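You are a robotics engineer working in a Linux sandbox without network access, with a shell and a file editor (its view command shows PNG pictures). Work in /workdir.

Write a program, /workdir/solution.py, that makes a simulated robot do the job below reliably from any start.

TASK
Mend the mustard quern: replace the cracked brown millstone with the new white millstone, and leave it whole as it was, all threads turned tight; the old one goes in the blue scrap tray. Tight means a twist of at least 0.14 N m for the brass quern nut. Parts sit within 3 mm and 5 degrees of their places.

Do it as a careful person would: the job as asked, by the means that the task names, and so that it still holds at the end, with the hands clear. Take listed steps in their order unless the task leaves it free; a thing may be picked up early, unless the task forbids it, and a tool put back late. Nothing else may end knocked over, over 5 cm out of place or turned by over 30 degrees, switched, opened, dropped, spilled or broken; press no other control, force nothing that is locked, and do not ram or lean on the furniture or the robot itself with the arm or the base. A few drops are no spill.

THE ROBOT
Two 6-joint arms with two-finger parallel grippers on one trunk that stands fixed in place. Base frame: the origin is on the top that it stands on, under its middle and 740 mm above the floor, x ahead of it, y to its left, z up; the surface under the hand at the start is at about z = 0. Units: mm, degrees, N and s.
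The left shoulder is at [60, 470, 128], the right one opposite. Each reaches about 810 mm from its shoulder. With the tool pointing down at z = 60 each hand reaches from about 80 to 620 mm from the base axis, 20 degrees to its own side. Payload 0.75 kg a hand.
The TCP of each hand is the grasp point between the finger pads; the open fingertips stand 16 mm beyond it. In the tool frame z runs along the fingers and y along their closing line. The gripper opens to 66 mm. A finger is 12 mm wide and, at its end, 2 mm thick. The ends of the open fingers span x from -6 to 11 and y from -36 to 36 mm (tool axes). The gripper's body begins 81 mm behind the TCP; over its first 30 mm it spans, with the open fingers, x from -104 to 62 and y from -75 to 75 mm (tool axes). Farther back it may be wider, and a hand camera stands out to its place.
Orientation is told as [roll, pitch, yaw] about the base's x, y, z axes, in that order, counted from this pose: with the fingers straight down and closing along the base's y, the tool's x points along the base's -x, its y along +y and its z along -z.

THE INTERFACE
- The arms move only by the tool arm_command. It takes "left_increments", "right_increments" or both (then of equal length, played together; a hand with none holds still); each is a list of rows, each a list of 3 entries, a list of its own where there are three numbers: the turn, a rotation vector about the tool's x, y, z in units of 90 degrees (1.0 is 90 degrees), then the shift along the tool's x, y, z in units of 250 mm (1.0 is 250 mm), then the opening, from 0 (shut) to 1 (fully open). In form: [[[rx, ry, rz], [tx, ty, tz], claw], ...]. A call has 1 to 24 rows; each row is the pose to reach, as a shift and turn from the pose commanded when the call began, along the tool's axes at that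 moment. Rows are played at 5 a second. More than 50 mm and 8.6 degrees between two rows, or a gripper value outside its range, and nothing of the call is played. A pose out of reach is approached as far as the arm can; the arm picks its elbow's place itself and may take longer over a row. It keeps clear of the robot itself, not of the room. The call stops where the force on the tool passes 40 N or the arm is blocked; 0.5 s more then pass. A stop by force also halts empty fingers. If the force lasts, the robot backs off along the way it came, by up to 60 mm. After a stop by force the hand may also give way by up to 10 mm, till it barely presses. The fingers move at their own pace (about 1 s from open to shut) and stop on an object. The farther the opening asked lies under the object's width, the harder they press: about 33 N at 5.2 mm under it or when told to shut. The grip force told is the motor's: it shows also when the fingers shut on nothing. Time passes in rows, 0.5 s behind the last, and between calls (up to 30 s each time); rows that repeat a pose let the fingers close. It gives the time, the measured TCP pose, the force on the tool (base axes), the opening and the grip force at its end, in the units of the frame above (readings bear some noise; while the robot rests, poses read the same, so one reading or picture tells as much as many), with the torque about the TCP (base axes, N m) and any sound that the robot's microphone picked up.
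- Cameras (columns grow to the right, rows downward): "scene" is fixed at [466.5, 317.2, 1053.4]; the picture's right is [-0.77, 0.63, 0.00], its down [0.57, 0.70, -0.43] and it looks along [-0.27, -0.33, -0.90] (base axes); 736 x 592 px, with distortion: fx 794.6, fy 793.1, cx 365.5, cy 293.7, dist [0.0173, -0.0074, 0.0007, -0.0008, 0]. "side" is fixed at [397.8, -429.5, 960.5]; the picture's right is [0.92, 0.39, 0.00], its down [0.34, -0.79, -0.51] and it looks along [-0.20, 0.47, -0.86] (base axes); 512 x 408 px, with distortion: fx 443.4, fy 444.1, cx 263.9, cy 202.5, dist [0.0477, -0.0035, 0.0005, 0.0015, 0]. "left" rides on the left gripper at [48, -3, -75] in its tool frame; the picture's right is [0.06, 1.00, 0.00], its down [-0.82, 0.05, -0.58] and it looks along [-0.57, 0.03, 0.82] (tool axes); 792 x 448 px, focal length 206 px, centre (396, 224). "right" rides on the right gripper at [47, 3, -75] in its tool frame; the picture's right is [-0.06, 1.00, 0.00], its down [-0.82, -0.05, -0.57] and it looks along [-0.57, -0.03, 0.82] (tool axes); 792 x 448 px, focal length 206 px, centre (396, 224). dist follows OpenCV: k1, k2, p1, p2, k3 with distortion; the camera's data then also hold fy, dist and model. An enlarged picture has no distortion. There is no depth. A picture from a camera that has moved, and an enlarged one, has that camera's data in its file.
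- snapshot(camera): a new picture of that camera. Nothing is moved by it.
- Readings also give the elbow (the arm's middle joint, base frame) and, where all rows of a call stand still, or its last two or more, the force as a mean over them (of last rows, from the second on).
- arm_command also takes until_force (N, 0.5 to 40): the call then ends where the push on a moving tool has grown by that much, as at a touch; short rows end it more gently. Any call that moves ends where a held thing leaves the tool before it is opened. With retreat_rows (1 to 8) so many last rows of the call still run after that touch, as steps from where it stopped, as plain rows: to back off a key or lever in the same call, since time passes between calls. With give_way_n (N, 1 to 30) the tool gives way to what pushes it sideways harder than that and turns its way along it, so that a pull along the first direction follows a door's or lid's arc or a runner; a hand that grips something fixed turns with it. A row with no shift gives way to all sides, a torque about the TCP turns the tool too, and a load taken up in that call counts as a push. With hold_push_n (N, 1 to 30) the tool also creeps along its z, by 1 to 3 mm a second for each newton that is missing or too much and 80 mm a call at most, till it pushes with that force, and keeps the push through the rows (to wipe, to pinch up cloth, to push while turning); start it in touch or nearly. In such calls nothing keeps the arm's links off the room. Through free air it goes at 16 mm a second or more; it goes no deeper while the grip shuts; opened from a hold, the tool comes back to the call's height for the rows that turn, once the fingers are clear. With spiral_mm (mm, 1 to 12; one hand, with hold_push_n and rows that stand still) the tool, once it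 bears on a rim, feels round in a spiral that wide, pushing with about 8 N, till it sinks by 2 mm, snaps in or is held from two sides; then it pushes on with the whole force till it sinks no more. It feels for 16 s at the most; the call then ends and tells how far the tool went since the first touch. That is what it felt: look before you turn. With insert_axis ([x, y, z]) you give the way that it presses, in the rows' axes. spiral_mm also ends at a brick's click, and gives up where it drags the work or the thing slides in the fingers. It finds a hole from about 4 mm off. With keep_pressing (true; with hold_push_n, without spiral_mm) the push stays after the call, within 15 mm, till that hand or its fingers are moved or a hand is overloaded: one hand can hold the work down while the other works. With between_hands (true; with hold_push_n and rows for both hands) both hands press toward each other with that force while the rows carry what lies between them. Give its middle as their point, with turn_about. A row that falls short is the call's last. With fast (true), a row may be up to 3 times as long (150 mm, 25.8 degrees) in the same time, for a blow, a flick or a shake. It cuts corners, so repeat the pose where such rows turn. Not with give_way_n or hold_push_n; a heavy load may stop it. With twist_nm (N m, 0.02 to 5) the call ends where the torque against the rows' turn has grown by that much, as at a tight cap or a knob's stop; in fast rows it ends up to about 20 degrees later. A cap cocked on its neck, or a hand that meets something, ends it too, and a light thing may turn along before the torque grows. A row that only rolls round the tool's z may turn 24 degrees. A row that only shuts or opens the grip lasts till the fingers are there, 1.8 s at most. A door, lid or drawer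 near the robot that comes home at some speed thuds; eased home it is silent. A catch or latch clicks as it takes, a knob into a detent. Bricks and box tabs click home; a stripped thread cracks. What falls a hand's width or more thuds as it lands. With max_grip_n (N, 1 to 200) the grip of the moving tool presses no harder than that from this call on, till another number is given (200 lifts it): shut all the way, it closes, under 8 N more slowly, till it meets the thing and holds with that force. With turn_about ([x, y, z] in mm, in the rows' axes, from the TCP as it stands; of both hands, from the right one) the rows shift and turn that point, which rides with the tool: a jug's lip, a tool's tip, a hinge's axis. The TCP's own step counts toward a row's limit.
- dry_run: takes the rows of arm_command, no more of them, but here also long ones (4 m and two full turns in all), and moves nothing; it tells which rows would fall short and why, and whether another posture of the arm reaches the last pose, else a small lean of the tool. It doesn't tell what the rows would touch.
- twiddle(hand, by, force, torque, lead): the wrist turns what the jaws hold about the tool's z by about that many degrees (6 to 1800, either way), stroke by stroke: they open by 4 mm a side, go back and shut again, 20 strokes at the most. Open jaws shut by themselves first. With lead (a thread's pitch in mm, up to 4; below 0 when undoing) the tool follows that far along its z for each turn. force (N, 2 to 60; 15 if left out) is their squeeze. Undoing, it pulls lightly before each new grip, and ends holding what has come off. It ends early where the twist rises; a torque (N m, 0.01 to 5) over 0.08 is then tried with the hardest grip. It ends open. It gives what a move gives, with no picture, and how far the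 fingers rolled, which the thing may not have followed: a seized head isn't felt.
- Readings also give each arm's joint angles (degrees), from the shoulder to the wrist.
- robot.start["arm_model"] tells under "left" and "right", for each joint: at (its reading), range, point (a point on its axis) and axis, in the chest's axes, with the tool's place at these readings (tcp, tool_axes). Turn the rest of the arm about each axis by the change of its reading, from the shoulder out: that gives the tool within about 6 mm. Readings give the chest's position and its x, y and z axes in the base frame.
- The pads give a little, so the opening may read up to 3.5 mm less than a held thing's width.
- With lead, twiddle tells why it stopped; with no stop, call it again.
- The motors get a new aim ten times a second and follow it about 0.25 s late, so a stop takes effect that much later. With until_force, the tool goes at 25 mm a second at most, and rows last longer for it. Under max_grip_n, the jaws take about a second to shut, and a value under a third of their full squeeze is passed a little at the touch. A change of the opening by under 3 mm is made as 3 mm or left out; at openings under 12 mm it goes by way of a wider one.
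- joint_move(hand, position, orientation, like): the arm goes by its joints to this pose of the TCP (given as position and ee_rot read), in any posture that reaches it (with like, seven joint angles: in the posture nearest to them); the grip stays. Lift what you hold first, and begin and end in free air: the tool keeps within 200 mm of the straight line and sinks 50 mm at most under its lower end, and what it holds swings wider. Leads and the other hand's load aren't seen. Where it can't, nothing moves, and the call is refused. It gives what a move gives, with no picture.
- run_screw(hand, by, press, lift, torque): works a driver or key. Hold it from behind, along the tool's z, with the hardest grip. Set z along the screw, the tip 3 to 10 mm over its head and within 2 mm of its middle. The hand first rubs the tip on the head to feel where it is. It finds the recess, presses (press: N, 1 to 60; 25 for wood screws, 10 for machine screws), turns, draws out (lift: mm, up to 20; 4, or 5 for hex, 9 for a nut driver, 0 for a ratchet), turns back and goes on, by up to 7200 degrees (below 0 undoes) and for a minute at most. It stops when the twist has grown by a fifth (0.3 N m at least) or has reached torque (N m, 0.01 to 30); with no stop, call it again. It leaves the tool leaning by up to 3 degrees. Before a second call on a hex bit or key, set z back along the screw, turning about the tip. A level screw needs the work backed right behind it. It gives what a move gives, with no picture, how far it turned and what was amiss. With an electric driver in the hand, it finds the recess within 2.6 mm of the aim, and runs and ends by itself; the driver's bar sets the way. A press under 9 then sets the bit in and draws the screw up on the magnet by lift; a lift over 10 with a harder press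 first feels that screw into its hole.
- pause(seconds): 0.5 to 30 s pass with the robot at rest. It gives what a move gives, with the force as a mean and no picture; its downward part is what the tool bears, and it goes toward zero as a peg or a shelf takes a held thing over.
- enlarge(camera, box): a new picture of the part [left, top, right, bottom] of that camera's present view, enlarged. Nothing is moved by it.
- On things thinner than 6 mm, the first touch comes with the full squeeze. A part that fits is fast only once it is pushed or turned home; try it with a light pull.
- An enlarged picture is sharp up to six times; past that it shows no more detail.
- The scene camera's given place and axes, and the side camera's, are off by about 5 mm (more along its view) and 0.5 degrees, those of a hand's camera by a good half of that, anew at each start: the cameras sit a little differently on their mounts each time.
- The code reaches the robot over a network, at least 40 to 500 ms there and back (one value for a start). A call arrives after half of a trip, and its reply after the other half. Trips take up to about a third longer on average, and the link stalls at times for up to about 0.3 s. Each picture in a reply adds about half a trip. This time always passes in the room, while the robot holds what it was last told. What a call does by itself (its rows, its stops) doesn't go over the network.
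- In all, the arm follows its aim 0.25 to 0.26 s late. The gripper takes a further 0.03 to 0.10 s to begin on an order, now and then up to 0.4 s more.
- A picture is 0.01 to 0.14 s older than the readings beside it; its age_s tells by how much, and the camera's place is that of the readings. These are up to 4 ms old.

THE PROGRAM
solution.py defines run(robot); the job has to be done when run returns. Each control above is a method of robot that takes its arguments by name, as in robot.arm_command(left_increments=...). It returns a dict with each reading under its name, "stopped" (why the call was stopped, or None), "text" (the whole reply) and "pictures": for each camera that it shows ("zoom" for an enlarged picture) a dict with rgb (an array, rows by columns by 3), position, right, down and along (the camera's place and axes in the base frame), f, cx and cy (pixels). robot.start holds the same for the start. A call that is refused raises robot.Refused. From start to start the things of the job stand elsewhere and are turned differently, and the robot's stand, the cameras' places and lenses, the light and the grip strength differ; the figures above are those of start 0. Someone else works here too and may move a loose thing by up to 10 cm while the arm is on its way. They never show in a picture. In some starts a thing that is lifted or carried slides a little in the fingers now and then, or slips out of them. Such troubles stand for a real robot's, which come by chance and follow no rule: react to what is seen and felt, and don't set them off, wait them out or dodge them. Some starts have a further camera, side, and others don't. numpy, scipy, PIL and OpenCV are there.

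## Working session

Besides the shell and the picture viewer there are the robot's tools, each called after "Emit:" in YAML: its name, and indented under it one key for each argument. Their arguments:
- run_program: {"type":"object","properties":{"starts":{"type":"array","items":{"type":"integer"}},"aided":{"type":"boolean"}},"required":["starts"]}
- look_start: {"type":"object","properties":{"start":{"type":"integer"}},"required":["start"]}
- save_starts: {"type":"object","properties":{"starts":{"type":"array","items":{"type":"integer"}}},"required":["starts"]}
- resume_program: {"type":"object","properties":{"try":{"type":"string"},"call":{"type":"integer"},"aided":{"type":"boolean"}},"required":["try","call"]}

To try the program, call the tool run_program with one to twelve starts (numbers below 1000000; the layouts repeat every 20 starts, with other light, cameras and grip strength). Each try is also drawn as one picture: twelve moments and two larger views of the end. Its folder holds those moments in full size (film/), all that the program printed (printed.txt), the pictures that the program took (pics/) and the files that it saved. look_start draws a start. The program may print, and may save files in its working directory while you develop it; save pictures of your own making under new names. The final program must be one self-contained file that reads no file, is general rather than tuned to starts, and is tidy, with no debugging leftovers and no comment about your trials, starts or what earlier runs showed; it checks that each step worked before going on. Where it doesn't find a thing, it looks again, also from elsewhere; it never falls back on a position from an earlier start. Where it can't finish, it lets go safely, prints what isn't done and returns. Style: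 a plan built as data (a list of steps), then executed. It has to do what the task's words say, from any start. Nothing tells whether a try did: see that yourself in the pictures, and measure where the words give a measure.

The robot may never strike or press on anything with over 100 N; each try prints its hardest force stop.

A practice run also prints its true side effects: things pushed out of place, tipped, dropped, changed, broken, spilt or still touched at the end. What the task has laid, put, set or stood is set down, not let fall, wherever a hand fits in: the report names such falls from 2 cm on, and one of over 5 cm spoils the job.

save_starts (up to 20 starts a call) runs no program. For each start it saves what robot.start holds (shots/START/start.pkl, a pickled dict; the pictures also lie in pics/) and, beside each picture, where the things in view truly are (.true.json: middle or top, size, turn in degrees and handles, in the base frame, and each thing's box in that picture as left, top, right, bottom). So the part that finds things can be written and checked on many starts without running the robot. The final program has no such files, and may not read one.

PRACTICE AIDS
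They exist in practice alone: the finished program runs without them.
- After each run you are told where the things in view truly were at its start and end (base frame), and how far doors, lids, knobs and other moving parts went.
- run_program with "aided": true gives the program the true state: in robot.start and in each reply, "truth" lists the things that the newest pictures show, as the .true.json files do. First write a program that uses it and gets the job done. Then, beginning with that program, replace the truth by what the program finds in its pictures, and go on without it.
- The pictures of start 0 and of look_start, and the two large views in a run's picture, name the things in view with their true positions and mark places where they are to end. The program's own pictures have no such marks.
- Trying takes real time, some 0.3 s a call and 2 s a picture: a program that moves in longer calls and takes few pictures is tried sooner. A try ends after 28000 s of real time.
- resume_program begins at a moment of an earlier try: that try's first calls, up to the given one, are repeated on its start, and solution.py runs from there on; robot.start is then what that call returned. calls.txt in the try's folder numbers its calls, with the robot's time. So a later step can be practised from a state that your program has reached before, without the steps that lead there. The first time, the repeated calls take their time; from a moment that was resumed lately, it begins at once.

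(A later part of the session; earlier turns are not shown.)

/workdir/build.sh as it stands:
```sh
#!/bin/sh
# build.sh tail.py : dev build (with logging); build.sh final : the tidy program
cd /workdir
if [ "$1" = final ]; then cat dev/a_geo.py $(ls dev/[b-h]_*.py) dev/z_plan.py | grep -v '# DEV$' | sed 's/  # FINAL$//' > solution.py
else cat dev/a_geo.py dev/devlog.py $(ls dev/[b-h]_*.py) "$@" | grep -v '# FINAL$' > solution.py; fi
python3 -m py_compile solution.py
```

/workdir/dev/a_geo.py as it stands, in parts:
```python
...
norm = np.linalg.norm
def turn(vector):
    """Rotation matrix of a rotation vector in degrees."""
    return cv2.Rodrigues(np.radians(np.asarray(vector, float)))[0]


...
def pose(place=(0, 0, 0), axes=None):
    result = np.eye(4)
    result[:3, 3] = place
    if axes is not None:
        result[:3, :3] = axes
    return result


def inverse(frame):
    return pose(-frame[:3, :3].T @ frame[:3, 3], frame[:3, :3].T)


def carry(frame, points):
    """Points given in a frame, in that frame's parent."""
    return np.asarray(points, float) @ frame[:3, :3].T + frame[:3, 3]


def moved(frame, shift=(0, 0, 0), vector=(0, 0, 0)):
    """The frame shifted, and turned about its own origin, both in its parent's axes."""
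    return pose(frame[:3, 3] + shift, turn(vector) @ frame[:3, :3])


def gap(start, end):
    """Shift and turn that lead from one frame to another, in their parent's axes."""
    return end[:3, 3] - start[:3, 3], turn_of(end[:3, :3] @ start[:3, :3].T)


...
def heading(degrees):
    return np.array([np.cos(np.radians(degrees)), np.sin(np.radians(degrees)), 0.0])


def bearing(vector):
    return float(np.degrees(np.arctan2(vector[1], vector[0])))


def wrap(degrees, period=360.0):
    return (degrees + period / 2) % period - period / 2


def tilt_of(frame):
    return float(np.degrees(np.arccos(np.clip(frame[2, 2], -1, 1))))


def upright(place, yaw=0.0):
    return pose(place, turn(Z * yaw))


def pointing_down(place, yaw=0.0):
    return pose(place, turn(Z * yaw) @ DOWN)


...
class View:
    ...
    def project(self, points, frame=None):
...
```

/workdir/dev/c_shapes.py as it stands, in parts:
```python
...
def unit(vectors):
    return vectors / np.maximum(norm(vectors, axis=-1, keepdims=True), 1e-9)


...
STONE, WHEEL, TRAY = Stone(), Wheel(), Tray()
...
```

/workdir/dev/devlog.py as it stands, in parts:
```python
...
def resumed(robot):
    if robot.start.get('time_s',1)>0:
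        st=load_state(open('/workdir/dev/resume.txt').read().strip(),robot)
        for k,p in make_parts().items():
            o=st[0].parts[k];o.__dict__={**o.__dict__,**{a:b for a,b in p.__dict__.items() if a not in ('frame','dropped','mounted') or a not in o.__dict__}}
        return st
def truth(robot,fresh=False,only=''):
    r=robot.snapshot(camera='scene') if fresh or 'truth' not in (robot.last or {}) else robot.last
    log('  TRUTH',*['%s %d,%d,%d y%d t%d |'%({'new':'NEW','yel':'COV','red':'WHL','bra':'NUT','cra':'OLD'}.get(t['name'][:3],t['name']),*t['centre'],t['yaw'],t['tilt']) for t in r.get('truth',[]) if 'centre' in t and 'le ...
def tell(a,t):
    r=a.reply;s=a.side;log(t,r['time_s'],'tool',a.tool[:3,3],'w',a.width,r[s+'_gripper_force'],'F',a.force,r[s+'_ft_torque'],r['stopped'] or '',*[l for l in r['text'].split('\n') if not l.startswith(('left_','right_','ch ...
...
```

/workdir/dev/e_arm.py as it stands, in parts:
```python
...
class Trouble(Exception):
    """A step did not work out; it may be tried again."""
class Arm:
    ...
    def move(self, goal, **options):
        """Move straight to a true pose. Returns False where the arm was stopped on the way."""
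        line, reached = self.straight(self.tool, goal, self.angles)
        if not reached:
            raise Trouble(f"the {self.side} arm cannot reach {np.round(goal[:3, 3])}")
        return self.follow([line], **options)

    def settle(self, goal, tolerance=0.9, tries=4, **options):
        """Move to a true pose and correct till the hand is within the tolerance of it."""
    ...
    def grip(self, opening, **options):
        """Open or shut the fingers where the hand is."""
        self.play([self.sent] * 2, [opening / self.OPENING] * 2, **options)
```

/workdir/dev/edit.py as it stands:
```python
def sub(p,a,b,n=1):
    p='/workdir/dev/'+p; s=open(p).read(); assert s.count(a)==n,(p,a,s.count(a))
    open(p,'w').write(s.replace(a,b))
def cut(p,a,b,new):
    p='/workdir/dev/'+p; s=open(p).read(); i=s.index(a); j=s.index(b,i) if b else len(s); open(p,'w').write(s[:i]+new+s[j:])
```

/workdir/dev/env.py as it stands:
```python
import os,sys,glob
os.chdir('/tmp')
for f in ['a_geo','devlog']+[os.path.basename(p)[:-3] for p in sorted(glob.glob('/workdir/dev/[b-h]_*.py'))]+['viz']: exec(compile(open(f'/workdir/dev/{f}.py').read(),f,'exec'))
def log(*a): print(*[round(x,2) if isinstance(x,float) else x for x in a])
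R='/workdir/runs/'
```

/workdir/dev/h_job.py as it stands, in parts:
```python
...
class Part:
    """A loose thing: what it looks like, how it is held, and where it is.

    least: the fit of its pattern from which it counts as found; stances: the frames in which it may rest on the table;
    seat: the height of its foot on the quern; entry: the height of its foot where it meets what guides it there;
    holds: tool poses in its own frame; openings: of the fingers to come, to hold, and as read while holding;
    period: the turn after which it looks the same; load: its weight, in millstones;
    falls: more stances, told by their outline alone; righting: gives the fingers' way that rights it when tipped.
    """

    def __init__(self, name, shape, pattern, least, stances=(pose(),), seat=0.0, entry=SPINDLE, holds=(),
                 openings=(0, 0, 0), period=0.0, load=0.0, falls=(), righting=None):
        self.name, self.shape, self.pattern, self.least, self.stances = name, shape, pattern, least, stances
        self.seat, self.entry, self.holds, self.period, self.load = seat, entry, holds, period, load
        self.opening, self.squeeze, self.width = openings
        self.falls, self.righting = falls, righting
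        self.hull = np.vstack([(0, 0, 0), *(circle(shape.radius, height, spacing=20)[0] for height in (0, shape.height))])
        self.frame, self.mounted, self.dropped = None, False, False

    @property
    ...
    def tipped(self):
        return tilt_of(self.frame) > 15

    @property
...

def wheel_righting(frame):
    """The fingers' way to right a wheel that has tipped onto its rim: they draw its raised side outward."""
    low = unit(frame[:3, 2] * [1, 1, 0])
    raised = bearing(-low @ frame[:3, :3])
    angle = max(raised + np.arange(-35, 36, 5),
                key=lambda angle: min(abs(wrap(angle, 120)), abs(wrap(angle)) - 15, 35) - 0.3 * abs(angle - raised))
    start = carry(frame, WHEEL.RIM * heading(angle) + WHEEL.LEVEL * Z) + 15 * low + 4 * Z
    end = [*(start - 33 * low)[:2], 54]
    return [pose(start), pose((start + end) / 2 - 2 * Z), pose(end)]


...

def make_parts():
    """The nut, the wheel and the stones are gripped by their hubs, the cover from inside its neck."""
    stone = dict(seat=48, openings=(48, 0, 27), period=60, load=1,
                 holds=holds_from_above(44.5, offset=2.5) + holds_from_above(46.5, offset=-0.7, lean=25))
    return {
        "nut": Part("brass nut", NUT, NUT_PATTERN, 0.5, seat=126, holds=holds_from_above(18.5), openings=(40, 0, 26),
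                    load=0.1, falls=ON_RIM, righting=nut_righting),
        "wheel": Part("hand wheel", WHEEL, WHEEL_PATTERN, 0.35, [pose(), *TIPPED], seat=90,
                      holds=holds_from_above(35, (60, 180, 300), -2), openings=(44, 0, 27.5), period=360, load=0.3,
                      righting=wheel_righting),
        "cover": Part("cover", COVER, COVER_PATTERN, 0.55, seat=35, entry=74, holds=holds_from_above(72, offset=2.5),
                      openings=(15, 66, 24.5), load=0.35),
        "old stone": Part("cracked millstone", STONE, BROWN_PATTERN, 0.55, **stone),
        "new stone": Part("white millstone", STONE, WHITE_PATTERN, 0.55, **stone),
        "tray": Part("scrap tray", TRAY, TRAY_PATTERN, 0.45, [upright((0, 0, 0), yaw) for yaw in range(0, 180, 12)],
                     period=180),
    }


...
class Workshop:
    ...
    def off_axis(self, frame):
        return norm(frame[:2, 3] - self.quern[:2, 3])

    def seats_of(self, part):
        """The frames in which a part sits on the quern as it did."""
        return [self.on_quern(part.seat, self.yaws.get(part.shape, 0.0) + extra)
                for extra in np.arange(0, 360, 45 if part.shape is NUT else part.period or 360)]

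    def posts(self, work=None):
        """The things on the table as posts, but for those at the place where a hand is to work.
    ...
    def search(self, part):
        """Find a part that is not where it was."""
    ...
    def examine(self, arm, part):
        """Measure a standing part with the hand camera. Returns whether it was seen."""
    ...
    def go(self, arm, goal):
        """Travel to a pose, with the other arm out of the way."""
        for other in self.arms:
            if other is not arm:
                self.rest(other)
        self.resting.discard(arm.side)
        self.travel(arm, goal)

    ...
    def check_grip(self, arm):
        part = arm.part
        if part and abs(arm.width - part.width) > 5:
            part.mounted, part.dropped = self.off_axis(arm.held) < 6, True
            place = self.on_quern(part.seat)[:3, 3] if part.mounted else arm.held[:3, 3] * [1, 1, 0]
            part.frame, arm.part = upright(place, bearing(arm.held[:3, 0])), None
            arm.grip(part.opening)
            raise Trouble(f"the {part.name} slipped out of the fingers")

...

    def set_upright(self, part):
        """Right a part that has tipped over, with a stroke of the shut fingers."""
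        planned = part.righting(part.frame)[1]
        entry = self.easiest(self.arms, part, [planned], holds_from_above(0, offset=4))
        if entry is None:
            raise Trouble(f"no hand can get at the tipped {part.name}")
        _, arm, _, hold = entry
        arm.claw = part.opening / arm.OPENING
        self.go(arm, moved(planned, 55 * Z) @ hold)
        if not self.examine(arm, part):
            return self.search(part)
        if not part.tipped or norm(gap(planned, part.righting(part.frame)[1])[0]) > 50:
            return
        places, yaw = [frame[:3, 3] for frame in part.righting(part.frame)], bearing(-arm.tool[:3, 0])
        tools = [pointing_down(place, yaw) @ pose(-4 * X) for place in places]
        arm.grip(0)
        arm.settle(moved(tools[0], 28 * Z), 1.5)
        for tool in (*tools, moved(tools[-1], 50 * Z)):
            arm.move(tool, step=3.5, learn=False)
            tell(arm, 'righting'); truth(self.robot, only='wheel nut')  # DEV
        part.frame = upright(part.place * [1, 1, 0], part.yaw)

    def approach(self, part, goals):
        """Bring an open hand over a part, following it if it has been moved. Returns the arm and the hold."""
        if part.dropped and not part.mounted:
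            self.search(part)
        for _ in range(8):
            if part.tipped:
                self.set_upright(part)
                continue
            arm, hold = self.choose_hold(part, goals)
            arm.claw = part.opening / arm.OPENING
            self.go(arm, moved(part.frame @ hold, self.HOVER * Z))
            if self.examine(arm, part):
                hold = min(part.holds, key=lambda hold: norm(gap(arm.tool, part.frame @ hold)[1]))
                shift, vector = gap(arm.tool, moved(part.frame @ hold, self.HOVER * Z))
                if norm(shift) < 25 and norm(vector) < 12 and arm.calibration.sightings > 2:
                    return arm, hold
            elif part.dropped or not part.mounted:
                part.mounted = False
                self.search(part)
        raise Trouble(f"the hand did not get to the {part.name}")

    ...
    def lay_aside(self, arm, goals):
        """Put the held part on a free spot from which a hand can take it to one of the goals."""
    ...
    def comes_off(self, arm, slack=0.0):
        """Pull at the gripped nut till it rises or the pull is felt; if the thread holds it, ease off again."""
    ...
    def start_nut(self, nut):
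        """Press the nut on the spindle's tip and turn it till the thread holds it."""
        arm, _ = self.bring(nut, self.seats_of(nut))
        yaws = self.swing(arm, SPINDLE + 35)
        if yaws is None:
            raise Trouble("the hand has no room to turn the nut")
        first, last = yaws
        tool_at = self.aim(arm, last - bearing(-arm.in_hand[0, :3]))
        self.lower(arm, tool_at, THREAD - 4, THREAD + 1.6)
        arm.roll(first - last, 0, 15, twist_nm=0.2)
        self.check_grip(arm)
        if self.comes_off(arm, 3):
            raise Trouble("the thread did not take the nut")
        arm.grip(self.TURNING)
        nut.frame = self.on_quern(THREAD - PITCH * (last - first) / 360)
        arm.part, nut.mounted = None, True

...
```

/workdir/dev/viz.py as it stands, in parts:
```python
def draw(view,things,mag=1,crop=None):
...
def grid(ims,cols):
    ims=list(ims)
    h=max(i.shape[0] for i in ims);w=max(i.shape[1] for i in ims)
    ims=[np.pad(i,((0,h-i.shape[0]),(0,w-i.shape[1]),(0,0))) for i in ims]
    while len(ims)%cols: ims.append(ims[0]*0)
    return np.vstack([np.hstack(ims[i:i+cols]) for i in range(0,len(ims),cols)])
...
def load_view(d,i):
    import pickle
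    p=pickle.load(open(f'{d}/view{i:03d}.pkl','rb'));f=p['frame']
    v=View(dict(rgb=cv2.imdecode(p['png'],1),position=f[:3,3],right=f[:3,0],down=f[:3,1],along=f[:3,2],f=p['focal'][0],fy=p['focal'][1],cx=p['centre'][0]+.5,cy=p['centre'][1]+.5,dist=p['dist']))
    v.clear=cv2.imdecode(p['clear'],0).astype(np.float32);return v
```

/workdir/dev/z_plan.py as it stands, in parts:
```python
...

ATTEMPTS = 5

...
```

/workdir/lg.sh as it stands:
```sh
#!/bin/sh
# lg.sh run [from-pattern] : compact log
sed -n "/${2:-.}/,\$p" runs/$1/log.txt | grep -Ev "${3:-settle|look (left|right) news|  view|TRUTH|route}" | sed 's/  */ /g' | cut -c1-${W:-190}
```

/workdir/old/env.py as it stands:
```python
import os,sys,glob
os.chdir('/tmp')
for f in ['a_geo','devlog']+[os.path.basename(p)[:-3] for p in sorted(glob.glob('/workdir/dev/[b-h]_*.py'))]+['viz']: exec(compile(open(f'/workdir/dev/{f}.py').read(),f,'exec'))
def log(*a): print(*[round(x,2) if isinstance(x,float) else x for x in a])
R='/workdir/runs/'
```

```bash
cd /workdir && W=150 ./lg.sh 030_start8 . 'settle|look (left|right) news|  view|route|STATE' | head -70
```

```text
##### start the nut on its thread
 resync [-1.83 1.08 0.42] [ 0.46 0.08 -0.12]
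 spot brass nut [113.33 187.58 0. ] 0.0 0.6
 spot brass nut [115.88 186.31 0. ] 0.0 0.76
 examine brass nut [119. 188.6 0.39] 149.68 0.0 0.59
 fallen? [112.89 182.14 13.48] 46.52 0.88
 spot brass nut [116.39 187.14 0. ] 0.0 0.74
 examine brass nut [119.47 189.03 0.34] -0.0 0.0 0.6
 fallen? [112.78 182.19 13.35] 45.85 0.94
righting 567.6 tool [130.69 200.22 36.34] w 0.0 23.0 F [-0.5 1.7 -0.2] [-0.07, -0.01, 0.04] 
 TRUTH WHL 168,19,122 y-91 t0 | NUT 117,188,13 y135 t90 |
righting 570.5 tool [118.44 186.33 37.07] w 0.0 22.7 F [ 0.2 0. -0.1] [0.08, -0.04, -0.03] 
 TRUTH WHL 168,19,122 y-91 t0 | NUT 111,180,13 y135 t90 |
righting 573.3 tool [107.32 173.01 37.31] w 0.0 22.6 F [0.6 0.4 0.2] [0.06, -0.02, 0.0] 
 TRUTH WHL 168,19,122 y-91 t0 | NUT 100,166,13 y136 t90 |
righting 578.8 tool [106.14 173.57 86.25] w 0.0 22.9 F [ 0.5 -1.7 -1.5] [-0.02, -0.04, -0.08] 
 TRUTH WHL 168,19,122 y-91 t0 | NUT 100,166,13 y136 t90 |
 spot brass nut [100.86 162.46 0. ] 0.0 0.68
 examine brass nut [ 98.22 164.13 0.05] -45.14 0.0 0.5
 fallen? [ 96.28 159.48 13.65] 46.02 0.83
 spot brass nut [102.92 161.2 0. ] 0.0 0.59
 examine brass nut [ 99.83 157.6 0.01] 0.0 0.0 0.42
 fallen? [ 95.94 159.38 13.4 ] 47.08 0.82
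righting 597.5 tool [113.83 183.12 36.56] w 0.0 22.4 F [-0.2 -0.8 0.2] [0.11, -0.01, -0.03] 
 TRUTH WHL 168,19,122 y-91 t0 | NUT 100,166,13 y136 t90 |
righting 600.4 tool [103.21 170.11 36.8 ] w 0.0 21.9 F [ 0.7 1.4 -0.6] [-0.01, -0.05, -0.05] 
 TRUTH WHL 168,19,122 y-91 t0 | NUT 96,162,13 y134 t90 |
righting 603.4 tool [ 90.88 156.5 37.53] w 0.0 22.6 F [-1.4 1.9 -0.7] [0.01, -0.02, -0.03] 
 TRUTH WHL 168,19,122 y-91 t0 | NUT 82,152,13 y125 t90 |
righting 608.8 tool [ 89.9 156.37 86.87] w 0.0 22.2 F [-0.7 -1.4 0.4] [0.1, -0.04, -0.06] 
 TRUTH WHL 168,19,122 y-91 t0 | NUT 82,152,13 y125 t90 |
 spot brass nut [ 83.94 149.01 0. ] 0.0 0.72
 examine brass nut [ 80.39 151.31 0.15] -42.61 0.0 0.54
 fallen? [ 77.86 146.72 13.62] 36.12 0.79
 spot brass nut [ 84.78 147.58 0. ] 0.0 0.6
 examine brass nut [ 79.93 143.21 0.03] 0.0 0.0 0.45
 fallen? [ 77.49 146.92 13.17] 34.69 0.98
righting 623.2 tool [ 99.36 166.56 35.5 ] w 0.0 22.8 F [-0.1 -0.2 -0.6] [0.06, -0.03, -0.07] 
 TRUTH WHL 168,19,122 y-91 t0 | NUT 82,152,13 y125 t90 |
righting 626.0 tool [ 85.64 154.86 36.62] w 0.0 22.5 F [-0.2 -1.5 -0.1] [0.0, -0.04, -0.06] 
 TRUTH WHL 168,19,122 y-91 t0 | NUT 78,148,13 y122 t90 |
righting 628.9 tool [ 71.12 143.95 37.06] w 0.0 22.6 F [-0.5 -0.4 -1.4] [-0.09, -0.04, 0.01] 
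 TRUTH WHL 168,19,122 y-91 t0 | NUT 64,138,13 y121 t90 |
righting 635.1 tool [ 70.25 145.82 85.78] w 0.0 22.9 F [ 0.2 -1. -0.6] [-0.08, -0.03, -0.02] 
 TRUTH WHL 168,19,122 y-91 t0 | NUT 64,138,13 y121 t90 |
 spot brass nut [ 64.99 134.75 0. ] 0.0 0.74
 examine brass nut [ 61.55 137.59 0.04] -53.61 0.0 0.54
 fallen? [ 58.46 133.29 13.68] 30.44 0.78
 spot brass nut [ 62.71 136.79 0. ] 0.0 0.76
 examine brass nut [ 66.06 138.35 -0.01] 0.0 0.0 0.59
 fallen? [ 58.33 133.65 13.11] 30.07 0.95
righting 651.9 tool [ 79.72 148. 36.19] w 0.0 23.1 F [-1. 2.5 0.1] [0.02, -0.01, -0.01] 
 TRUTH WHL 168,19,122 y-91 t0 | NUT 64,138,13 y121 t90 |
righting 655.0 tool [ 64.81 137.4 36.52] w 0.0 22.9 F [-0.3 1.8 -0.1] [-0.13, -0.03, -0.06] 
 TRUTH WHL 168,19,122 y-91 t0 | NUT 55,132,13 y119 t90 |
righting 657.8 tool [ 48.8 127.9 36.35] w 0.0 22.2 F [-0.7 0.4 -0.5] [-0.07, -0.01, -0.04] 
 TRUTH WHL 168,19,122 y-91 t0 | NUT 40,122,13 y119 t90 |
righting 664.1 tool [ 49.53 128.48 85.47] w 0.0 23.0 F [ 0. -0.6 -1.5] [0.09, 0.0, 0.0] 
 TRUTH WHL 168,19,122 y-91 t0 | NUT 40,122,13 y119 t90 |
!!! TROUBLE the hand did not get to the brass nut 
 TRUTH NEW 168,20,69 y-22 t0 | COV 167,22,73 y-90 t0 | WHL 168,19,122 y-91 t0 | NUT 40,122,13 y119 t90 | OLD 293,-184,25 y-120 t0 |
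 spot brass nut [ 36.66 120.31 0. ] 0.0 0.86
 examine brass nut [ 39.7 121.42 0.22] -60.41 0.0 0.53
 fallen? [ 34.66 117.89 13.55] 29.2 0.93
 spot brass nut [ 39.66 121.14 0. ] 0.0 0.79
 examine brass nut [ 42.22 122.44 0.18] 0.0 0.0 0.51
 fallen? [ 34.45 118.13 13.25] 27.87 0.92
righting 678.6 tool [ 57.02 130.07 35.37] w 0.0 22.9 F [ 0.1 -0.2 0. ] [-0.1, 0.02, -0.01] 
 TRUTH WHL 168,19,122 y-91 t0 | NUT 40,122,13 y119 t90 |
righting 681.4 tool [ 42. 120.47 36.78] w 0.0 22.1 F [1. 1.9 0. ] [-0.02, -0.01, 0.0] 
```

```bash
cd /workdir && cat > /tmp/e.py <<'E'
exec(open('/workdir/dev/edit.py').read())
cut('h_job.py','def wheel_righting(frame):','def make_parts():','''def wheel_rightings(frame):
    """Ways to right a wheel that has tipped onto its rim: the shut fingers draw its raised side outward."""
    low = unit(frame[:3, 2] * [1, 1, 0])
    raised = bearing(-low @ frame[:3, :3])
    angle = max(raised + np.arange(-35, 36, 5),
                key=lambda angle: min(abs(wrap(angle, 120)), abs(wrap(angle)) - 15, 35) - 0.3 * abs(angle - raised))
    start = carry(frame, WHEEL.RIM * heading(angle) + WHEEL.LEVEL * Z) + 15 * low + 4 * Z
    end = np.array([*(start - 33 * low)[:2], 54])
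    places = start + 28 * Z, start, (start + end) / 2 - 2 * Z, end
    return [[(pointing_down(place, yaw) @ pose(-4 * X), 0) for place in places] for yaw in range(0, 360, 15)]


def nut_rightings(frame):
    """Ways to lay down a nut that stands on its rim: the fingers grip it and tilt it past its balance."""
    def tool(rise, yaw, lean):
        return pointing_down(carry(frame, 7 * Z) + rise * Z, yaw) @ pose(axes=turn(lean * Y)) @ pose([-4, 0, -6.5])

    return [[(tool(rise, bearing(sense * frame[:3, 2]), lean), opening)
             for rise, lean, opening in ((28, first, 46), (0, first, 46), (10, first, 0), (10, last, 0), (3, last, 0),
                                         (3, last, 46))]
            for sense in (1, -1) for first, last in ((25, -25), (-25, 25), (10, -40), (-40, 10))]


''')
sub('h_job.py','righting=nut_righting)','rightings=nut_rightings)')
sub('h_job.py','righting=wheel_righting)','rightings=wheel_rightings)')
sub('h_job.py','falls=(), righting=None','falls=(), rightings=None')
sub('h_job.py','self.falls, self.righting = falls, righting','self.falls, self.rightings = falls, rightings')
sub('h_job.py',"falls: more stances, told by their outline alone; righting: gives the fingers' way that rights it when tipped.","falls: more stances, told by their outline alone;\n    rightings: gives the ways to right it when tipped, each a list of (tool pose, opening on the way to it).")
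cut('h_job.py','    def set_upright(self, part):','    def approach(self','''    def set_upright(self, part):
        """Right a part that has tipped over."""
        def ease(arm, way):
            eases = [self.room.ease(arm, way[index][0], self.HOVER, 0, self.posts(part.frame)) for index in (1, -1)]
            return -np.inf if None in eases else min(eases)

        def change(way):
            return max(norm(gap(old, new)) for (old, _), (new, _) in zip(planned, way))

        arm, planned = max(product(self.arms, part.rightings(part.frame)), key=lambda entry: ease(*entry))
        if ease(arm, planned) == -np.inf:
            raise Trouble(f"no hand can get at the tipped {part.name}")
        arm.claw = part.opening / arm.OPENING
        self.go(arm, moved(planned[0][0], 25 * Z))
        if not self.examine(arm, part):
            return self.search(part)
        way = min(part.rightings(part.frame), key=change) if part.tipped else None
        if way is None or change(way) > 40:
            return
        for tool, opening in way:
            if opening / arm.OPENING != arm.claw:
                arm.grip(opening)
            if not arm.settle(tool, 2, 2, step=5):
                break
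            tell(arm, 'righting'); truth(self.robot, only='wheel nut')  # DEV
        arm.move(moved(arm.tool, self.HOVER * Z), step=10)
        part.frame = upright(part.place * [1, 1, 0], part.yaw)

''')
E
python3 /tmp/e.py; ./build.sh dev/z_plan.py
```

```text
(no output)
```

Emit:
resume_program:
  try: "026_start8"
  call: 268
  aided: true

```text
start 8: the program ran to its end; ended at 758 s after 86 calls; force stops 0; side effects: none; picture: runs/031_start8/film.png
truly, at the start (base frame, mm): new white millstone middle [308.0, 224.0, 21.0], turned -36.0 degrees; yellow stone cover middle [168.0, 20.0, 73.0], turned -90.0 degrees; red hand wheel middle [168.0, 19.0, 122.0], turned -90.0 degrees; brass quern nut middle [168.0, 20.0, 133.0], turned -90.0 degrees; cracked brown millstone middle [168.0, 20.0, 69.0], turned -90.0 degrees; quern scrap top [293.0, -185.0, 4.0], turned -76.0 degrees; blue scrap tray middle [293.0, -185.0, 15.0], turned -76.0 degrees; quern leaflet middle [536.0, -33.0, 133.0], turned -100.0 degrees
truly, at the end (base frame, mm): new white millstone middle [168.0, 20.0, 69.0], turned -22.0 degrees; yellow stone cover middle [167.0, 22.0, 73.0], turned -90.0 degrees; red hand wheel middle [168.0, 19.0, 122.0], turned -91.0 degrees; brass quern nut middle [168.0, 20.0, 133.0], turned 90.0 degrees; cracked brown millstone middle [293.0, -184.0, 25.0], turned -120.0 degrees; quern scrap top [293.0, -185.0, 4.0], turned -76.0 degrees; blue scrap tray middle [293.0, -185.0, 15.0], turned -76.0 degrees
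The quern is mended.
```

```bash
cd /workdir && W=150 ./lg.sh 031_start8 . 'settle|look (left|right) news|  view|route|STATE|held|stroke' | sed 's/WHL 168,19,122 y-91 t0//' | head -64
```

```text
##### start the nut on its thread
 resync [-1.73 0.78 0.41] [ 0.54 0.29 -0.02]
 spot brass nut [113.33 187.58 0. ] 0.0 0.6
 spot brass nut [116.73 186.58 0. ] 0.0 0.76
 examine brass nut [117.64 185.39 -0.35] 149.68 0.0 0.58
 fallen? [112.92 182.27 13.64] 45.71 0.87
 spot brass nut [117.09 184.77 0. ] 0.0 0.74
 examine brass nut [118.98 188.72 -0.18] -0.0 0.0 0.6
 fallen? [112.55 182.11 12.88] 45.36 0.94
righting 564.9 tool [115.61 182.75 47.12] w 46.0 0.2 F [ 0.4 1.4 -0.2] [-0.11, 0.04, 0.01] 
 TRUTH  | NUT 117,188,13 y135 t90 |
righting 567.9 tool [113.97 183.79 18.79] w 46.0 0.1 F [-0.8 1.4 -1.2] [-0.1, -0.05, -0.03] 
 TRUTH  | NUT 117,188,13 y135 t90 |
righting 571.2 tool [113.74 182.69 27.53] w 25.0 29.1 F [-0.2 -3. -0.3] [0.11, -0.03, -0.01] 
 TRUTH  | NUT 116,187,22 y135 t90 |
righting 574.7 tool [117.1 187.13 30.34] w 25.0 29.2 F [ 0.9 -1.7 -1.7] [0.02, -0.01, -0.11] 
 TRUTH  | NUT 115,187,23 y153 t40 |
righting 576.5 tool [118.34 187.43 23.43] w 25.0 29.3 F [ 1.6 -0.2 -1. ] [0.01, 0.06, -0.12] 
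 TRUTH  | NUT 116,188,16 y153 t40 |
righting 579.4 tool [117.54 187.72 23.62] w 46.0 0.2 F [ 1.5 -0.2 -0.5] [0.0, 0.12, -0.01] 
 TRUTH  | NUT 123,191,7 y146 t0 |
 spot brass nut [125.05 188.86 0. ] 0.0 0.97
 examine brass nut [124.25 189.45 0.27] -45.25 0.0 0.88
 reach brass nut [124.38 189.49 0.55] 0.9
 reach brass nut [124.69 189.78 0.69] 0.98
gripped 596.6 tool [124.68 190.1 19.53] w 25.3 28.4 F [-0.9 1.7 0.3] [0.06, 0.04, 0.0] 
 TRUTH NEW 168,20,69 y-22 t0 | COV 167,22,73 y-90 t0 |  | NUT 123,192,7 y152 t0 | OLD 293,-184,25 y-120 t0 |
 in hand brass nut [-1.14 -0.11 19.19] [ 0.54 0.39 -0. ] 0.99
 in hand brass nut [-1. -0.11 19.29] [-3.4 1. -0. ] 0.99
over 622.4 tool [167.37 17.28 158.6 ] w 25.2 28.9 F [-0.6 -0.7 -1.2] [0.1, 0.04, 0.05] 
 TRUTH NEW 168,20,69 y-22 t0 | COV 167,22,73 y-90 t0 |  | NUT 168,20,147 y92 t2 | OLD 293,-184,25 y-120 t0 |
lowered 133.6 625.0 tool [167.17 17.59 152.53] w 25.2 29.0 F [-0.9 0.3 3.6] [0.1, -0.21, 0.0] 
 TRUTH NEW 168,20,69 y-22 t0 | COV 167,22,73 y-90 t0 |  | NUT 168,20,141 y92 t0 | OLD 293,-184,25 y-120 t0 |
pulled 0.2 630.0 tool [169.06 19.18 151.7 ] w 25.1 28.9 F [ 0.3 2.4 -15.9] [-0.33, -0.15, 0.0] 
 TRUTH  | NUT 168,20,140 y-124 t0 |
 TRUTH NEW 168,20,69 y-22 t0 | COV 167,22,73 y-90 t0 |  | NUT 168,20,140 y-124 t0 | OLD 293,-184,25 y-120 t0 |
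##### turn the nut tight
 nut seen [ -0.02 -1.24 134.84] 132.74 0.87
 TRUTH  | NUT 168,20,139 y14 t0 |
 TRUTH  | NUT 168,20,139 y154 t0 |
 TRUTH  | NUT 168,20,138 y-69 t0 |
 TRUTH  | NUT 168,20,137 y72 t0 |
 TRUTH  | NUT 168,20,136 y-147 t0 |
 TRUTH  | NUT 168,20,136 y-7 t0 |
 TRUTH  | NUT 168,20,135 y134 t0 |
 TRUTH  | NUT 168,20,134 y-82 t0 |
 STOP 732.8 tool [168. 19.97 146.8 ] w 25.0 29.1 F [0.2 2. 0.2] [-0.13, 0.06, -0.2] stopped in row 18 (left hand): the torque grew by the amount asked
 TRUTH  | NUT 168,20,133 y101 t0 |
 nip 0.04 [0.04 0.18 0.19 0.23 0.24 0.21 0.24 0.35]
 TRUTH  | NUT 168,20,133 y90 t0 |
 resync [ 0.01 -0.78 -2.47] [0.12 0.08 1.15]
 nut seen [ 0.73 1.22 128.03] 126.02 0.85
 TRUTH NEW 168,20,69 y-22 t0 | COV 167,22,73 y-90 t0 |  | NUT 168,20,133 y90 t0 | OLD 293,-184,25 y-120 t0 |
##### take the hands away
 TRUTH NEW 168,20,69 y-22 t0 | COV 167,22,73 y-90 t0 |  | NUT 168,20,133 y90 t0 | OLD 293,-184,25 y-120 t0 |
```

```bash
cd /workdir && cat dev/x9.py | head -12; cat > dev/x10.py <<'E'
_nr = nut_rightings
def nut_rightings(frame):
    ax = frame[:3, 2] * np.sign(frame[:3, 2] @ heading(45))
    return [w for w in _nr(frame) if ((w[-1][0] @ inverse(w[1][0]))[:3, :3] @ ax)[2] > 0]
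E
./build.sh dev/x10.py dev/z_plan.py
```

```text
def run(robot):
    robot = Counted(robot); shop, number = resumed(robot)
    part = shop.parts["new stone"]
    arm = shop.pick(part, [upright((300, 400, 0))])
    log(arm.side, arm.in_hand)
    def test(r, z, b):
        goal = pointing_down(arm.chain.shoulder * [1, 1, 0] + r * heading(b) + z * Z, b)
        q = arm.posture(goal)
        if q is None: return log('no', r, z)
        arm.follow([list(np.linspace(arm.angles, q, 8))], learn=False)
```

Emit:
resume_program:
  try: "026_start8"
  call: 268
  aided: true

```text
start 8: the program ran to its end; ended at 781 s after 115 calls; force stops 0; side effects: none; picture: runs/032_start8/film.png
truly, at the start (base frame, mm): new white millstone middle [308.0, 224.0, 21.0], turned -36.0 degrees; yellow stone cover middle [168.0, 20.0, 73.0], turned -90.0 degrees; red hand wheel middle [168.0, 19.0, 122.0], turned -90.0 degrees; brass quern nut middle [168.0, 20.0, 133.0], turned -90.0 degrees; cracked brown millstone middle [168.0, 20.0, 69.0], turned -90.0 degrees; quern scrap top [293.0, -185.0, 4.0], turned -76.0 degrees; blue scrap tray middle [293.0, -185.0, 15.0], turned -76.0 degrees; quern leaflet middle [536.0, -33.0, 133.0], turned -100.0 degrees
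truly, at the end (base frame, mm): new white millstone middle [168.0, 20.0, 69.0], turned -22.0 degrees; yellow stone cover middle [167.0, 22.0, 73.0], turned -90.0 degrees; red hand wheel middle [168.0, 19.0, 122.0], turned -91.0 degrees; brass quern nut middle [210.0, 200.0, 7.0], turned -173.0 degrees; cracked brown millstone middle [293.0, -184.0, 25.0], turned -120.0 degrees; quern scrap top [293.0, -185.0, 4.0], turned -76.0 degrees; blue scrap tray middle [293.0, -185.0, 15.0], turned -76.0 degrees
start the nut on its thread: the brass nut slipped out of the fingers
start the nut on its thread: the thread did not take the nut
start the nut on its thread: the thread did not take the nut
start the nut on its thread: the thread did not take the nut
start the nut on its thread: the thread did not take the nut
Not done: start the nut on its thread; turn the nut tight; take the hands away
```

```bash
cd /workdir && W=150 ./lg.sh 032_start8 . 'settle|look (left|right) news|route|STATE|held|stroke' | sed 's/WHL 168,19,122 y-91 t0//; s/NEW 168.*COV[^|]*|//; s/OLD.*//' | sed -n 20,90p; grep -n "view\|in hand\|examine" runs/031_start8/log.txt | head -30 | cut -c1-80
```

```text
 TRUTH  | NUT 120,189,24 y120 t140 |
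righting 581.8 tool [114.93 183.37 22.23] w 25.1 29.3 F [-0.9 -0.6 -0.9] [0.02, 0.05, 0.02] 
 TRUTH  | NUT 118,189,16 y119 t140 |
righting 584.4 tool [114.73 183.37 22.14] w 46.1 0.1 F [-0.4 1.2 -1.1] [-0.11, -0.02, -0.06] 
 TRUTH
 view 4
 spot brass nut [115.34 184.46 0. ] 0.0 1.0
 examine brass nut [114.99 183.76 -0.1 ] -43.92 0.0 0.96
 view 5
 reach brass nut [115.08 183.96 0.28] 0.98
 view 6
 reach brass nut [115.2 183.65 -0.06] 0.9
gripped 598.3 tool [115.34 184. 18.45] w 25.0 29.5 F [ 0.4 -0.3 0.1] [-0.07, -0.04, -0.01] 
 TRUTH   | NUT 114,184,7 y114 t180 | 
 view 7
 view 8
 in hand brass nut [-0.65 0.13 18.56] [-0.68 0.41 -0. ] 0.99
!!! TROUBLE the brass nut slipped out of the fingers 
 TRUTH   | NUT 135,194,7 y112 t180 | 
 resync [-4.7 -1.87 0.61] [ 0.2 -0.05 -0.03]
 view 9
 spot brass nut [135.38 192.88 0. ] 0.0 0.92
 view 10
 spot brass nut [136.62 194.38 0. ] 0.0 1.0
 examine brass nut [136.37 193.58 0.15] -43.95 0.0 0.93
 view 11
 reach brass nut [136.18 193.86 0.1 ] 0.97
 view 12
 reach brass nut [136.05 193.73 0.09] 0.97
gripped 630.3 tool [137.33 193.29 18.92] w 25.0 29.2 F [-0.2 -0.1 -0.1] [0.05, -0.01, -0.06] 
 TRUTH   | NUT 136,194,7 y112 t180 | 
 view 13
 view 14
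 in hand brass nut [-0.54 0.02 18.73] [ 1.65 -1.79 0. ] 0.99
 view 15
 view 16
 in hand brass nut [-0.52 -0.02 18.56] [-0.32 0.1 0. ] 0.97
over 659.0 tool [168.05 19.56 158.36] w 25.0 29.4 F [-1.5 2. -0.7] [0.12, 0.05, 0.0] 
 TRUTH   | NUT 169,22,147 y-40 t177 | 
lowered 127.3 662.0 tool [167.15 16.88 145.52] w 25.0 29.2 F [ 0. 1.8 -1.7] [-0.07, 0.01, -0.01] 
 TRUTH   | NUT 168,19,134 y-40 t177 | 
pulled 5.3 666.9 tool [168.24 18.77 150.68] w 25.0 29.2 F [-0.2 1.7 -2.3] [-0.07, -0.07, -0.03] 
 TRUTH  | NUT 168,20,139 y100 t176 |
!!! TROUBLE the thread did not take the nut 
 TRUTH   | NUT 168,20,139 y100 t176 | 
 view 17
 view 18
 in hand brass nut [-0.52 0.01 18.53] [ 0.34 0.33 -0. ] 0.98
over 690.0 tool [167.36 18.03 158.66] w 25.0 29.3 F [-0.6 1. -1.5] [-0.07, -0.01, -0.01] 
 TRUTH   | NUT 168,21,148 y-40 t178 | 
lowered 131.1 692.9 tool [167.76 17.34 149.3 ] w 25.0 29.0 F [-0.2 -3.5 -0.3] [0.04, 0.03, -0.01] 
 TRUTH   | NUT 168,20,138 y-40 t178 | 
pulled 7.8 697.7 tool [168.35 19.24 157.25] w 25.0 29.3 F [-0.2 3.3 -3.4] [-0.11, -0.02, 0.0] 
 TRUTH  | NUT 167,20,146 y100 t177 |
!!! TROUBLE the thread did not take the nut 
 TRUTH   | NUT 167,20,146 y100 t177 | 
 view 19
 view 20
 in hand brass nut [-0.51 -0. 18.59] [-0.35 0.18 0. ] 0.97
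over 720.9 tool [167.83 17.86 158.31] w 25.0 29.2 F [ 1.5 -0.5 -1.1] [-0.03, 0.0, 0.0] 
 TRUTH   | NUT 168,21,147 y-40 t178 | 
lowered 130.9 723.7 tool [167.33 17.96 149.15] w 25.0 29.5 F [ 0.1 -1.9 0.2] [0.1, 0.01, 0.04] 
 TRUTH   | NUT 168,20,138 y-40 t178 | 
pulled 6.2 728.6 tool [168.52 20.06 155.39] w 25.0 28.7 F [-0.7 2. -3. ] [-0.09, -0.06, 0.04] 
 TRUTH  | NUT 168,21,144 y101 t177 |
!!! TROUBLE the thread did not take the nut 
 TRUTH   | NUT 168,21,144 y101 t177 | 
 view 21
 view 22
 in hand brass nut [-0.56 0.01 18.63] [ 0.08 0.19 -0. ] 0.98
over 747.4 tool [167.77 17.94 158.23] w 25.0 28.5 F [ 1.1 -2.5 -1. ] [0.06, 0.01, -0.01] 
4:  view 1
8:  view 2
10:  examine brass nut [117.64 185.39  -0.35] 149.68 0.0 0.58
14:  view 3
16:  examine brass nut [118.98 188.72  -0.18] -0.0 0.0 0.6
38:  view 4
40:  examine brass nut [124.25 189.45   0.27] -45.25 0.0 0.88
44:  view 5
47:  view 6
53:  view 7
54:  view 8
55:  in hand brass nut [-1.14 -0.11 19.19] [ 0.54  0.39 -0.  ] 0.99
62:  view 9
63:  view 10
64:  in hand brass nut [-1.   -0.11 19.29] [-3.4  1.  -0. ] 0.99
84:  view 11
120:  view 12
```

```bash
cd /workdir; cat > /tmp/t.py <<'E'
exec(open('/workdir/dev/env.py').read())
ims=[]
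for r,n in (('031',8),('031',10),('032',8),('032',14)):
    v=load_view(R+r+'_start8',n); im=draw(v,[]); ims.append(cv2.resize(im,None,fx=400/im.shape[0],fy=400/im.shape[0]))
for r,n in (('031',6),('032',6),('031',3),('031',2)):
    v=load_view(R+r+'_start8',n); im=draw(v,[])
    p=v.project(np.array([124,189,10.]) if (r,n)==('031',6) else np.array([116,186,10.])).astype(int)
    ims.append(cv2.resize(im[p[1]-50:p[1]+50,p[0]-50:p[0]+50],None,fx=4,fy=4,interpolation=cv2.INTER_CUBIC))
cv2.imwrite('/tmp/m.png',grid(ims,4))
E
python3 /tmp/t.py
```

```text
(no output)
```

View /tmp/m.png

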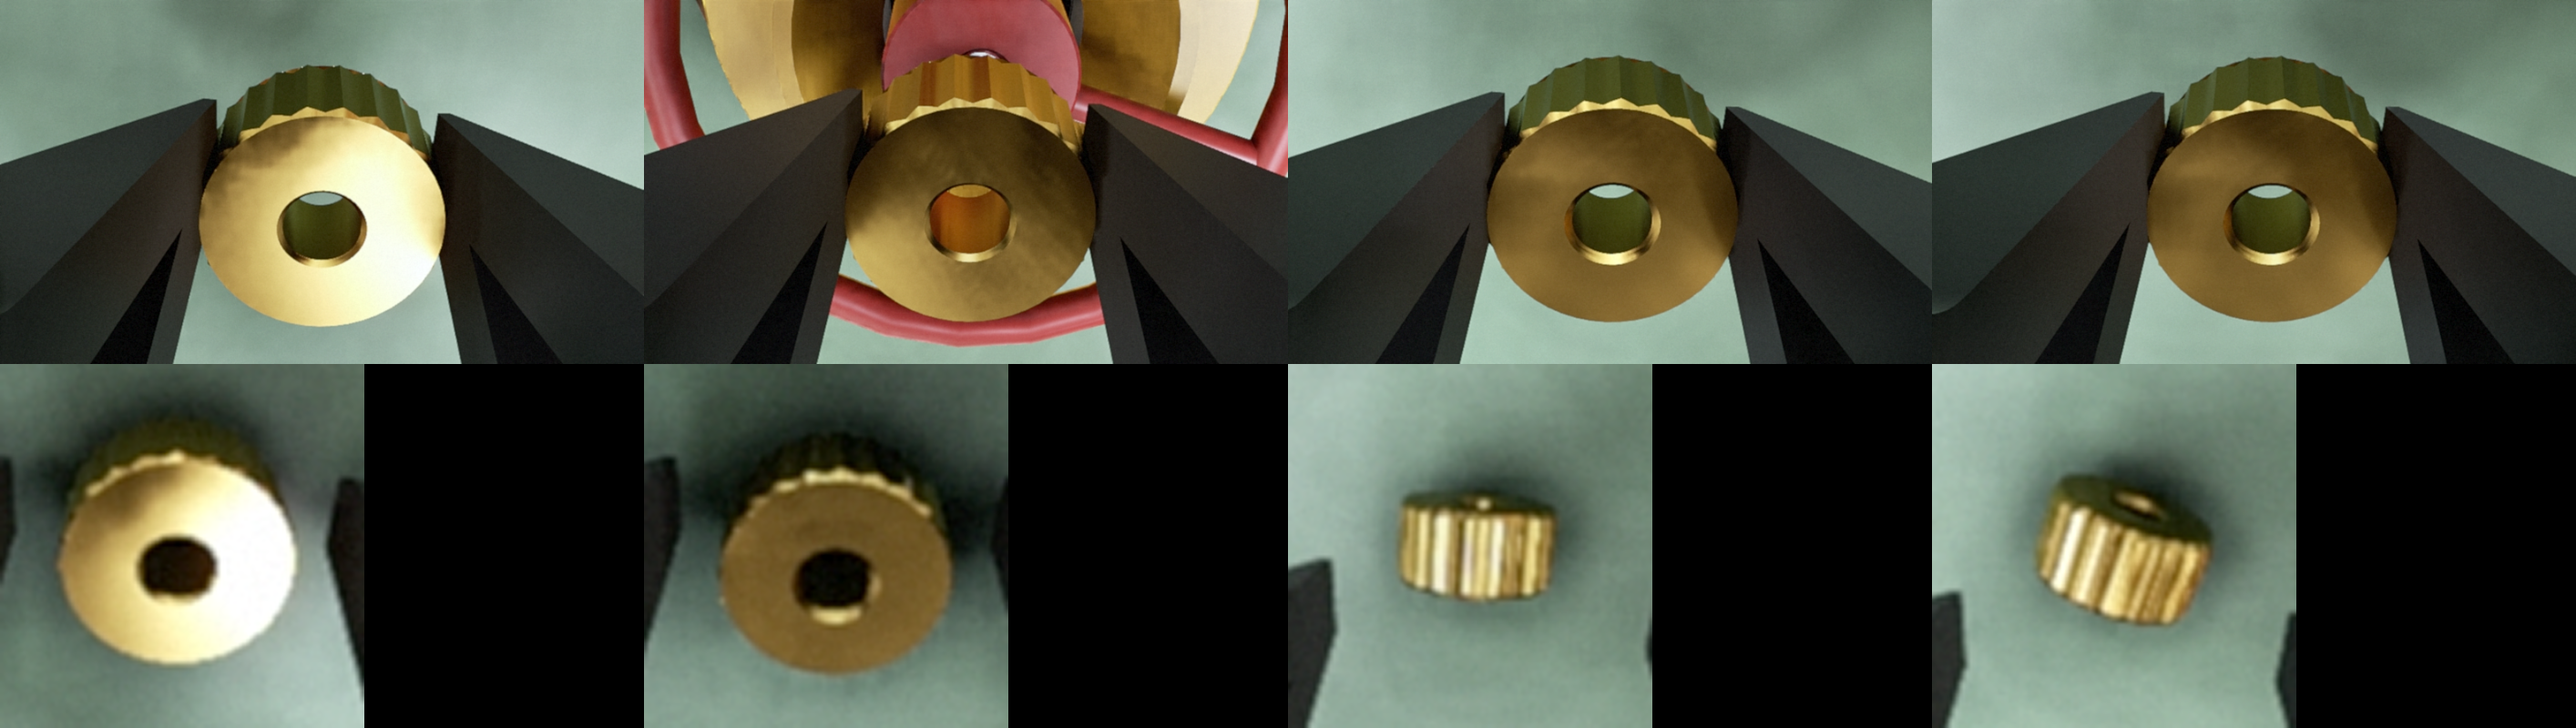

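```bash
cd /workdir && cat > /tmp/e.py <<'E'
exec(open('/workdir/dev/edit.py').read())
sub('h_job.py','places = start + 28 * Z, start, (start + end) / 2 - 2 * Z, end','places = start + 28 * Z, *(np.linspace(start, end, 4) - np.outer([0, 2, 2, 0], Z))')
cut('h_job.py','def nut_rightings(frame):','def make_parts():','''def nut_rightings(frame):
    """Ways to tilt a nut with the fingers: from its rim onto a face, or from one face over its rim onto the other."""
    def tilt(yaw, first, last, start=13.5, end=16.5, depth=6.5):
        return [(pointing_down([*carry(frame, 7 * Z)[:2], level], yaw) @ pose(axes=turn(lean * Y)) @ pose([-4, 0, -depth]),
                 opening)
                for level, lean, opening in ((start + 28, first, 46), (start, first, 46), (24, first, 0), (24, last, 0),
                                             (end, last, 0), (end + 8, last, 46))]

    if tilt_of(frame) < 45:
        return [tilt(yaw, 33, -52, 7, 15, 13.5) + tilt(yaw, 25, -25) for yaw in range(0, 360, 15)]
    return [tilt(bearing(sense * frame[:3, 2]), *leans)
            for sense in (1, -1) for leans in ((25, -25), (-25, 25), (10, -40), (-40, 10))]


''')
sub('h_job.py','''        self.frame, self.mounted, self.dropped = None, False, False
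''','''        self.frame, self.mounted, self.dropped, self.has_fallen, self.inverted = None, False, False, False, False
''')
sub('h_job.py','return tilt_of(self.frame) > 15\n','return self.inverted or tilt_of(self.frame) > 15\n')
sub('h_job.py','part.mounted, part.dropped = self.off_axis(arm.held) < 6, True','part.mounted, part.dropped, part.has_fallen = self.off_axis(arm.held) < 6, True, True')
sub('h_job.py','''self.room.ease(arm, way[index][0], self.HOVER, 0, self.posts(part.frame)) for index in (1, -1)]''','''self.room.ease(arm, tool, self.HOVER, 0, self.posts(part.frame)) for tool, _ in way[1::3]]''')
sub('h_job.py','''        part.frame = upright(part.place * [1, 1, 0], part.yaw)

    def approach''','''        part.frame, part.inverted = upright(part.place * [1, 1, 0], part.yaw), False

    def approach''')
sub('h_job.py','''        """Press the nut on the spindle's tip and turn it till the thread holds it."""''','''        """Press the nut on the spindle's tip and turn it till the thread holds it.

        The thread takes it one way up only, so one that has fallen and is not taken has to be turned over.
        """''')
sub('h_job.py','''        if self.comes_off(arm, 3):
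            raise''','''        if self.comes_off(arm, 3):
            if nut.has_fallen:
                self.lay_aside(arm, self.seats_of(nut))
                nut.inverted = True
            raise''')
sub('z_plan.py','ATTEMPTS = 5','ATTEMPTS = 8')
sub('devlog.py',"('frame','dropped','mounted')","('frame','dropped','mounted','has_fallen','inverted')")
E
python3 /tmp/e.py; ./build.sh dev/x10.py dev/z_plan.py
```

```text
(no output)
```

Emit:
resume_program:
  try: "026_start8"
  call: 268
  aided: true

```text
start 8: the program ran to its end; ended at 879 s after 151 calls; force stops 0; side effects: none; picture: runs/033_start8/film.png
truly, at the start (base frame, mm): new white millstone middle [308.0, 224.0, 21.0], turned -36.0 degrees; yellow stone cover middle [168.0, 20.0, 73.0], turned -90.0 degrees; red hand wheel middle [168.0, 19.0, 122.0], turned -90.0 degrees; brass quern nut middle [168.0, 20.0, 133.0], turned -90.0 degrees; cracked brown millstone middle [168.0, 20.0, 69.0], turned -90.0 degrees; quern scrap top [293.0, -185.0, 4.0], turned -76.0 degrees; blue scrap tray middle [293.0, -185.0, 15.0], turned -76.0 degrees; quern leaflet middle [536.0, -33.0, 133.0], turned -100.0 degrees
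truly, at the end (base frame, mm): new white millstone middle [168.0, 20.0, 69.0], turned -22.0 degrees; yellow stone cover middle [167.0, 22.0, 73.0], turned -90.0 degrees; red hand wheel middle [168.0, 19.0, 122.0], turned -91.0 degrees; brass quern nut middle [210.0, 199.0, 7.0], turned -82.0 degrees; cracked brown millstone middle [293.0, -184.0, 25.0], turned -120.0 degrees; quern scrap top [293.0, -185.0, 4.0], turned -76.0 degrees; blue scrap tray middle [293.0, -185.0, 15.0], turned -76.0 degrees
start the nut on its thread: the thread did not take the nut
start the nut on its thread: the thread did not take the nut
start the nut on its thread: the thread did not take the nut
start the nut on its thread: the thread did not take the nut
start the nut on its thread: the thread did not take the nut
start the nut on its thread: the thread did not take the nut
start the nut on its thread: the thread did not take the nut
start the nut on its thread: the thread did not take the nut
Not done: start the nut on its thread; turn the nut tight; take the hands away
```

```bash
cd /workdir && grep -n "STATE" runs/033_start8/log.txt | head -2; cat > dev/x10.py <<'E'
_res = resumed
def resumed(robot):
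    st = _res(robot); st[0].parts['nut'].has_fallen = True; return st
E
./build.sh dev/x10.py dev/z_plan.py; ls runs/033_start8/state_c* | head -1; ls runs/033_start8/state_c* | head -1 | sed 's|^|/workdir/|' > dev/resume.txt; head -3 runs/033_start8/calls.txt;  wc -l runs/033_start8/calls.txt
```

```text
88:== STATE c312 call 312
119:== STATE c327 call 327
runs/033_start8/state_c312.pkl
1 4.8 s arm_command
2 10.2 s arm_command
3 10.4 s snapshot
419 runs/033_start8/calls.txt
```

Emit:
resume_program:
  try: "033_start8"
  call: 312
  aided: true

```text
start 8: the program ran to its end; ended at 914 s after 116 calls; force stops 0; side effects: none; picture: runs/034_start8/film.png
truly, at the start (base frame, mm): new white millstone middle [308.0, 224.0, 21.0], turned -36.0 degrees; yellow stone cover middle [168.0, 20.0, 73.0], turned -90.0 degrees; red hand wheel middle [168.0, 19.0, 122.0], turned -90.0 degrees; brass quern nut middle [168.0, 20.0, 133.0], turned -90.0 degrees; cracked brown millstone middle [168.0, 20.0, 69.0], turned -90.0 degrees; quern scrap top [293.0, -185.0, 4.0], turned -76.0 degrees; blue scrap tray middle [293.0, -185.0, 15.0], turned -76.0 degrees; quern leaflet middle [536.0, -33.0, 133.0], turned -100.0 degrees
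truly, at the end (base frame, mm): new white millstone middle [168.0, 20.0, 69.0], turned -22.0 degrees; yellow stone cover middle [167.0, 22.0, 73.0], turned -90.0 degrees; red hand wheel middle [168.0, 19.0, 122.0], turned -91.0 degrees; brass quern nut middle [168.0, 20.0, 133.0], turned 11.0 degrees; cracked brown millstone middle [293.0, -184.0, 25.0], turned -120.0 degrees; quern scrap top [293.0, -185.0, 4.0], turned -76.0 degrees; blue scrap tray middle [293.0, -185.0, 15.0], turned -76.0 degrees
start the nut on its thread: the thread did not take the nut
The quern is mended.
```

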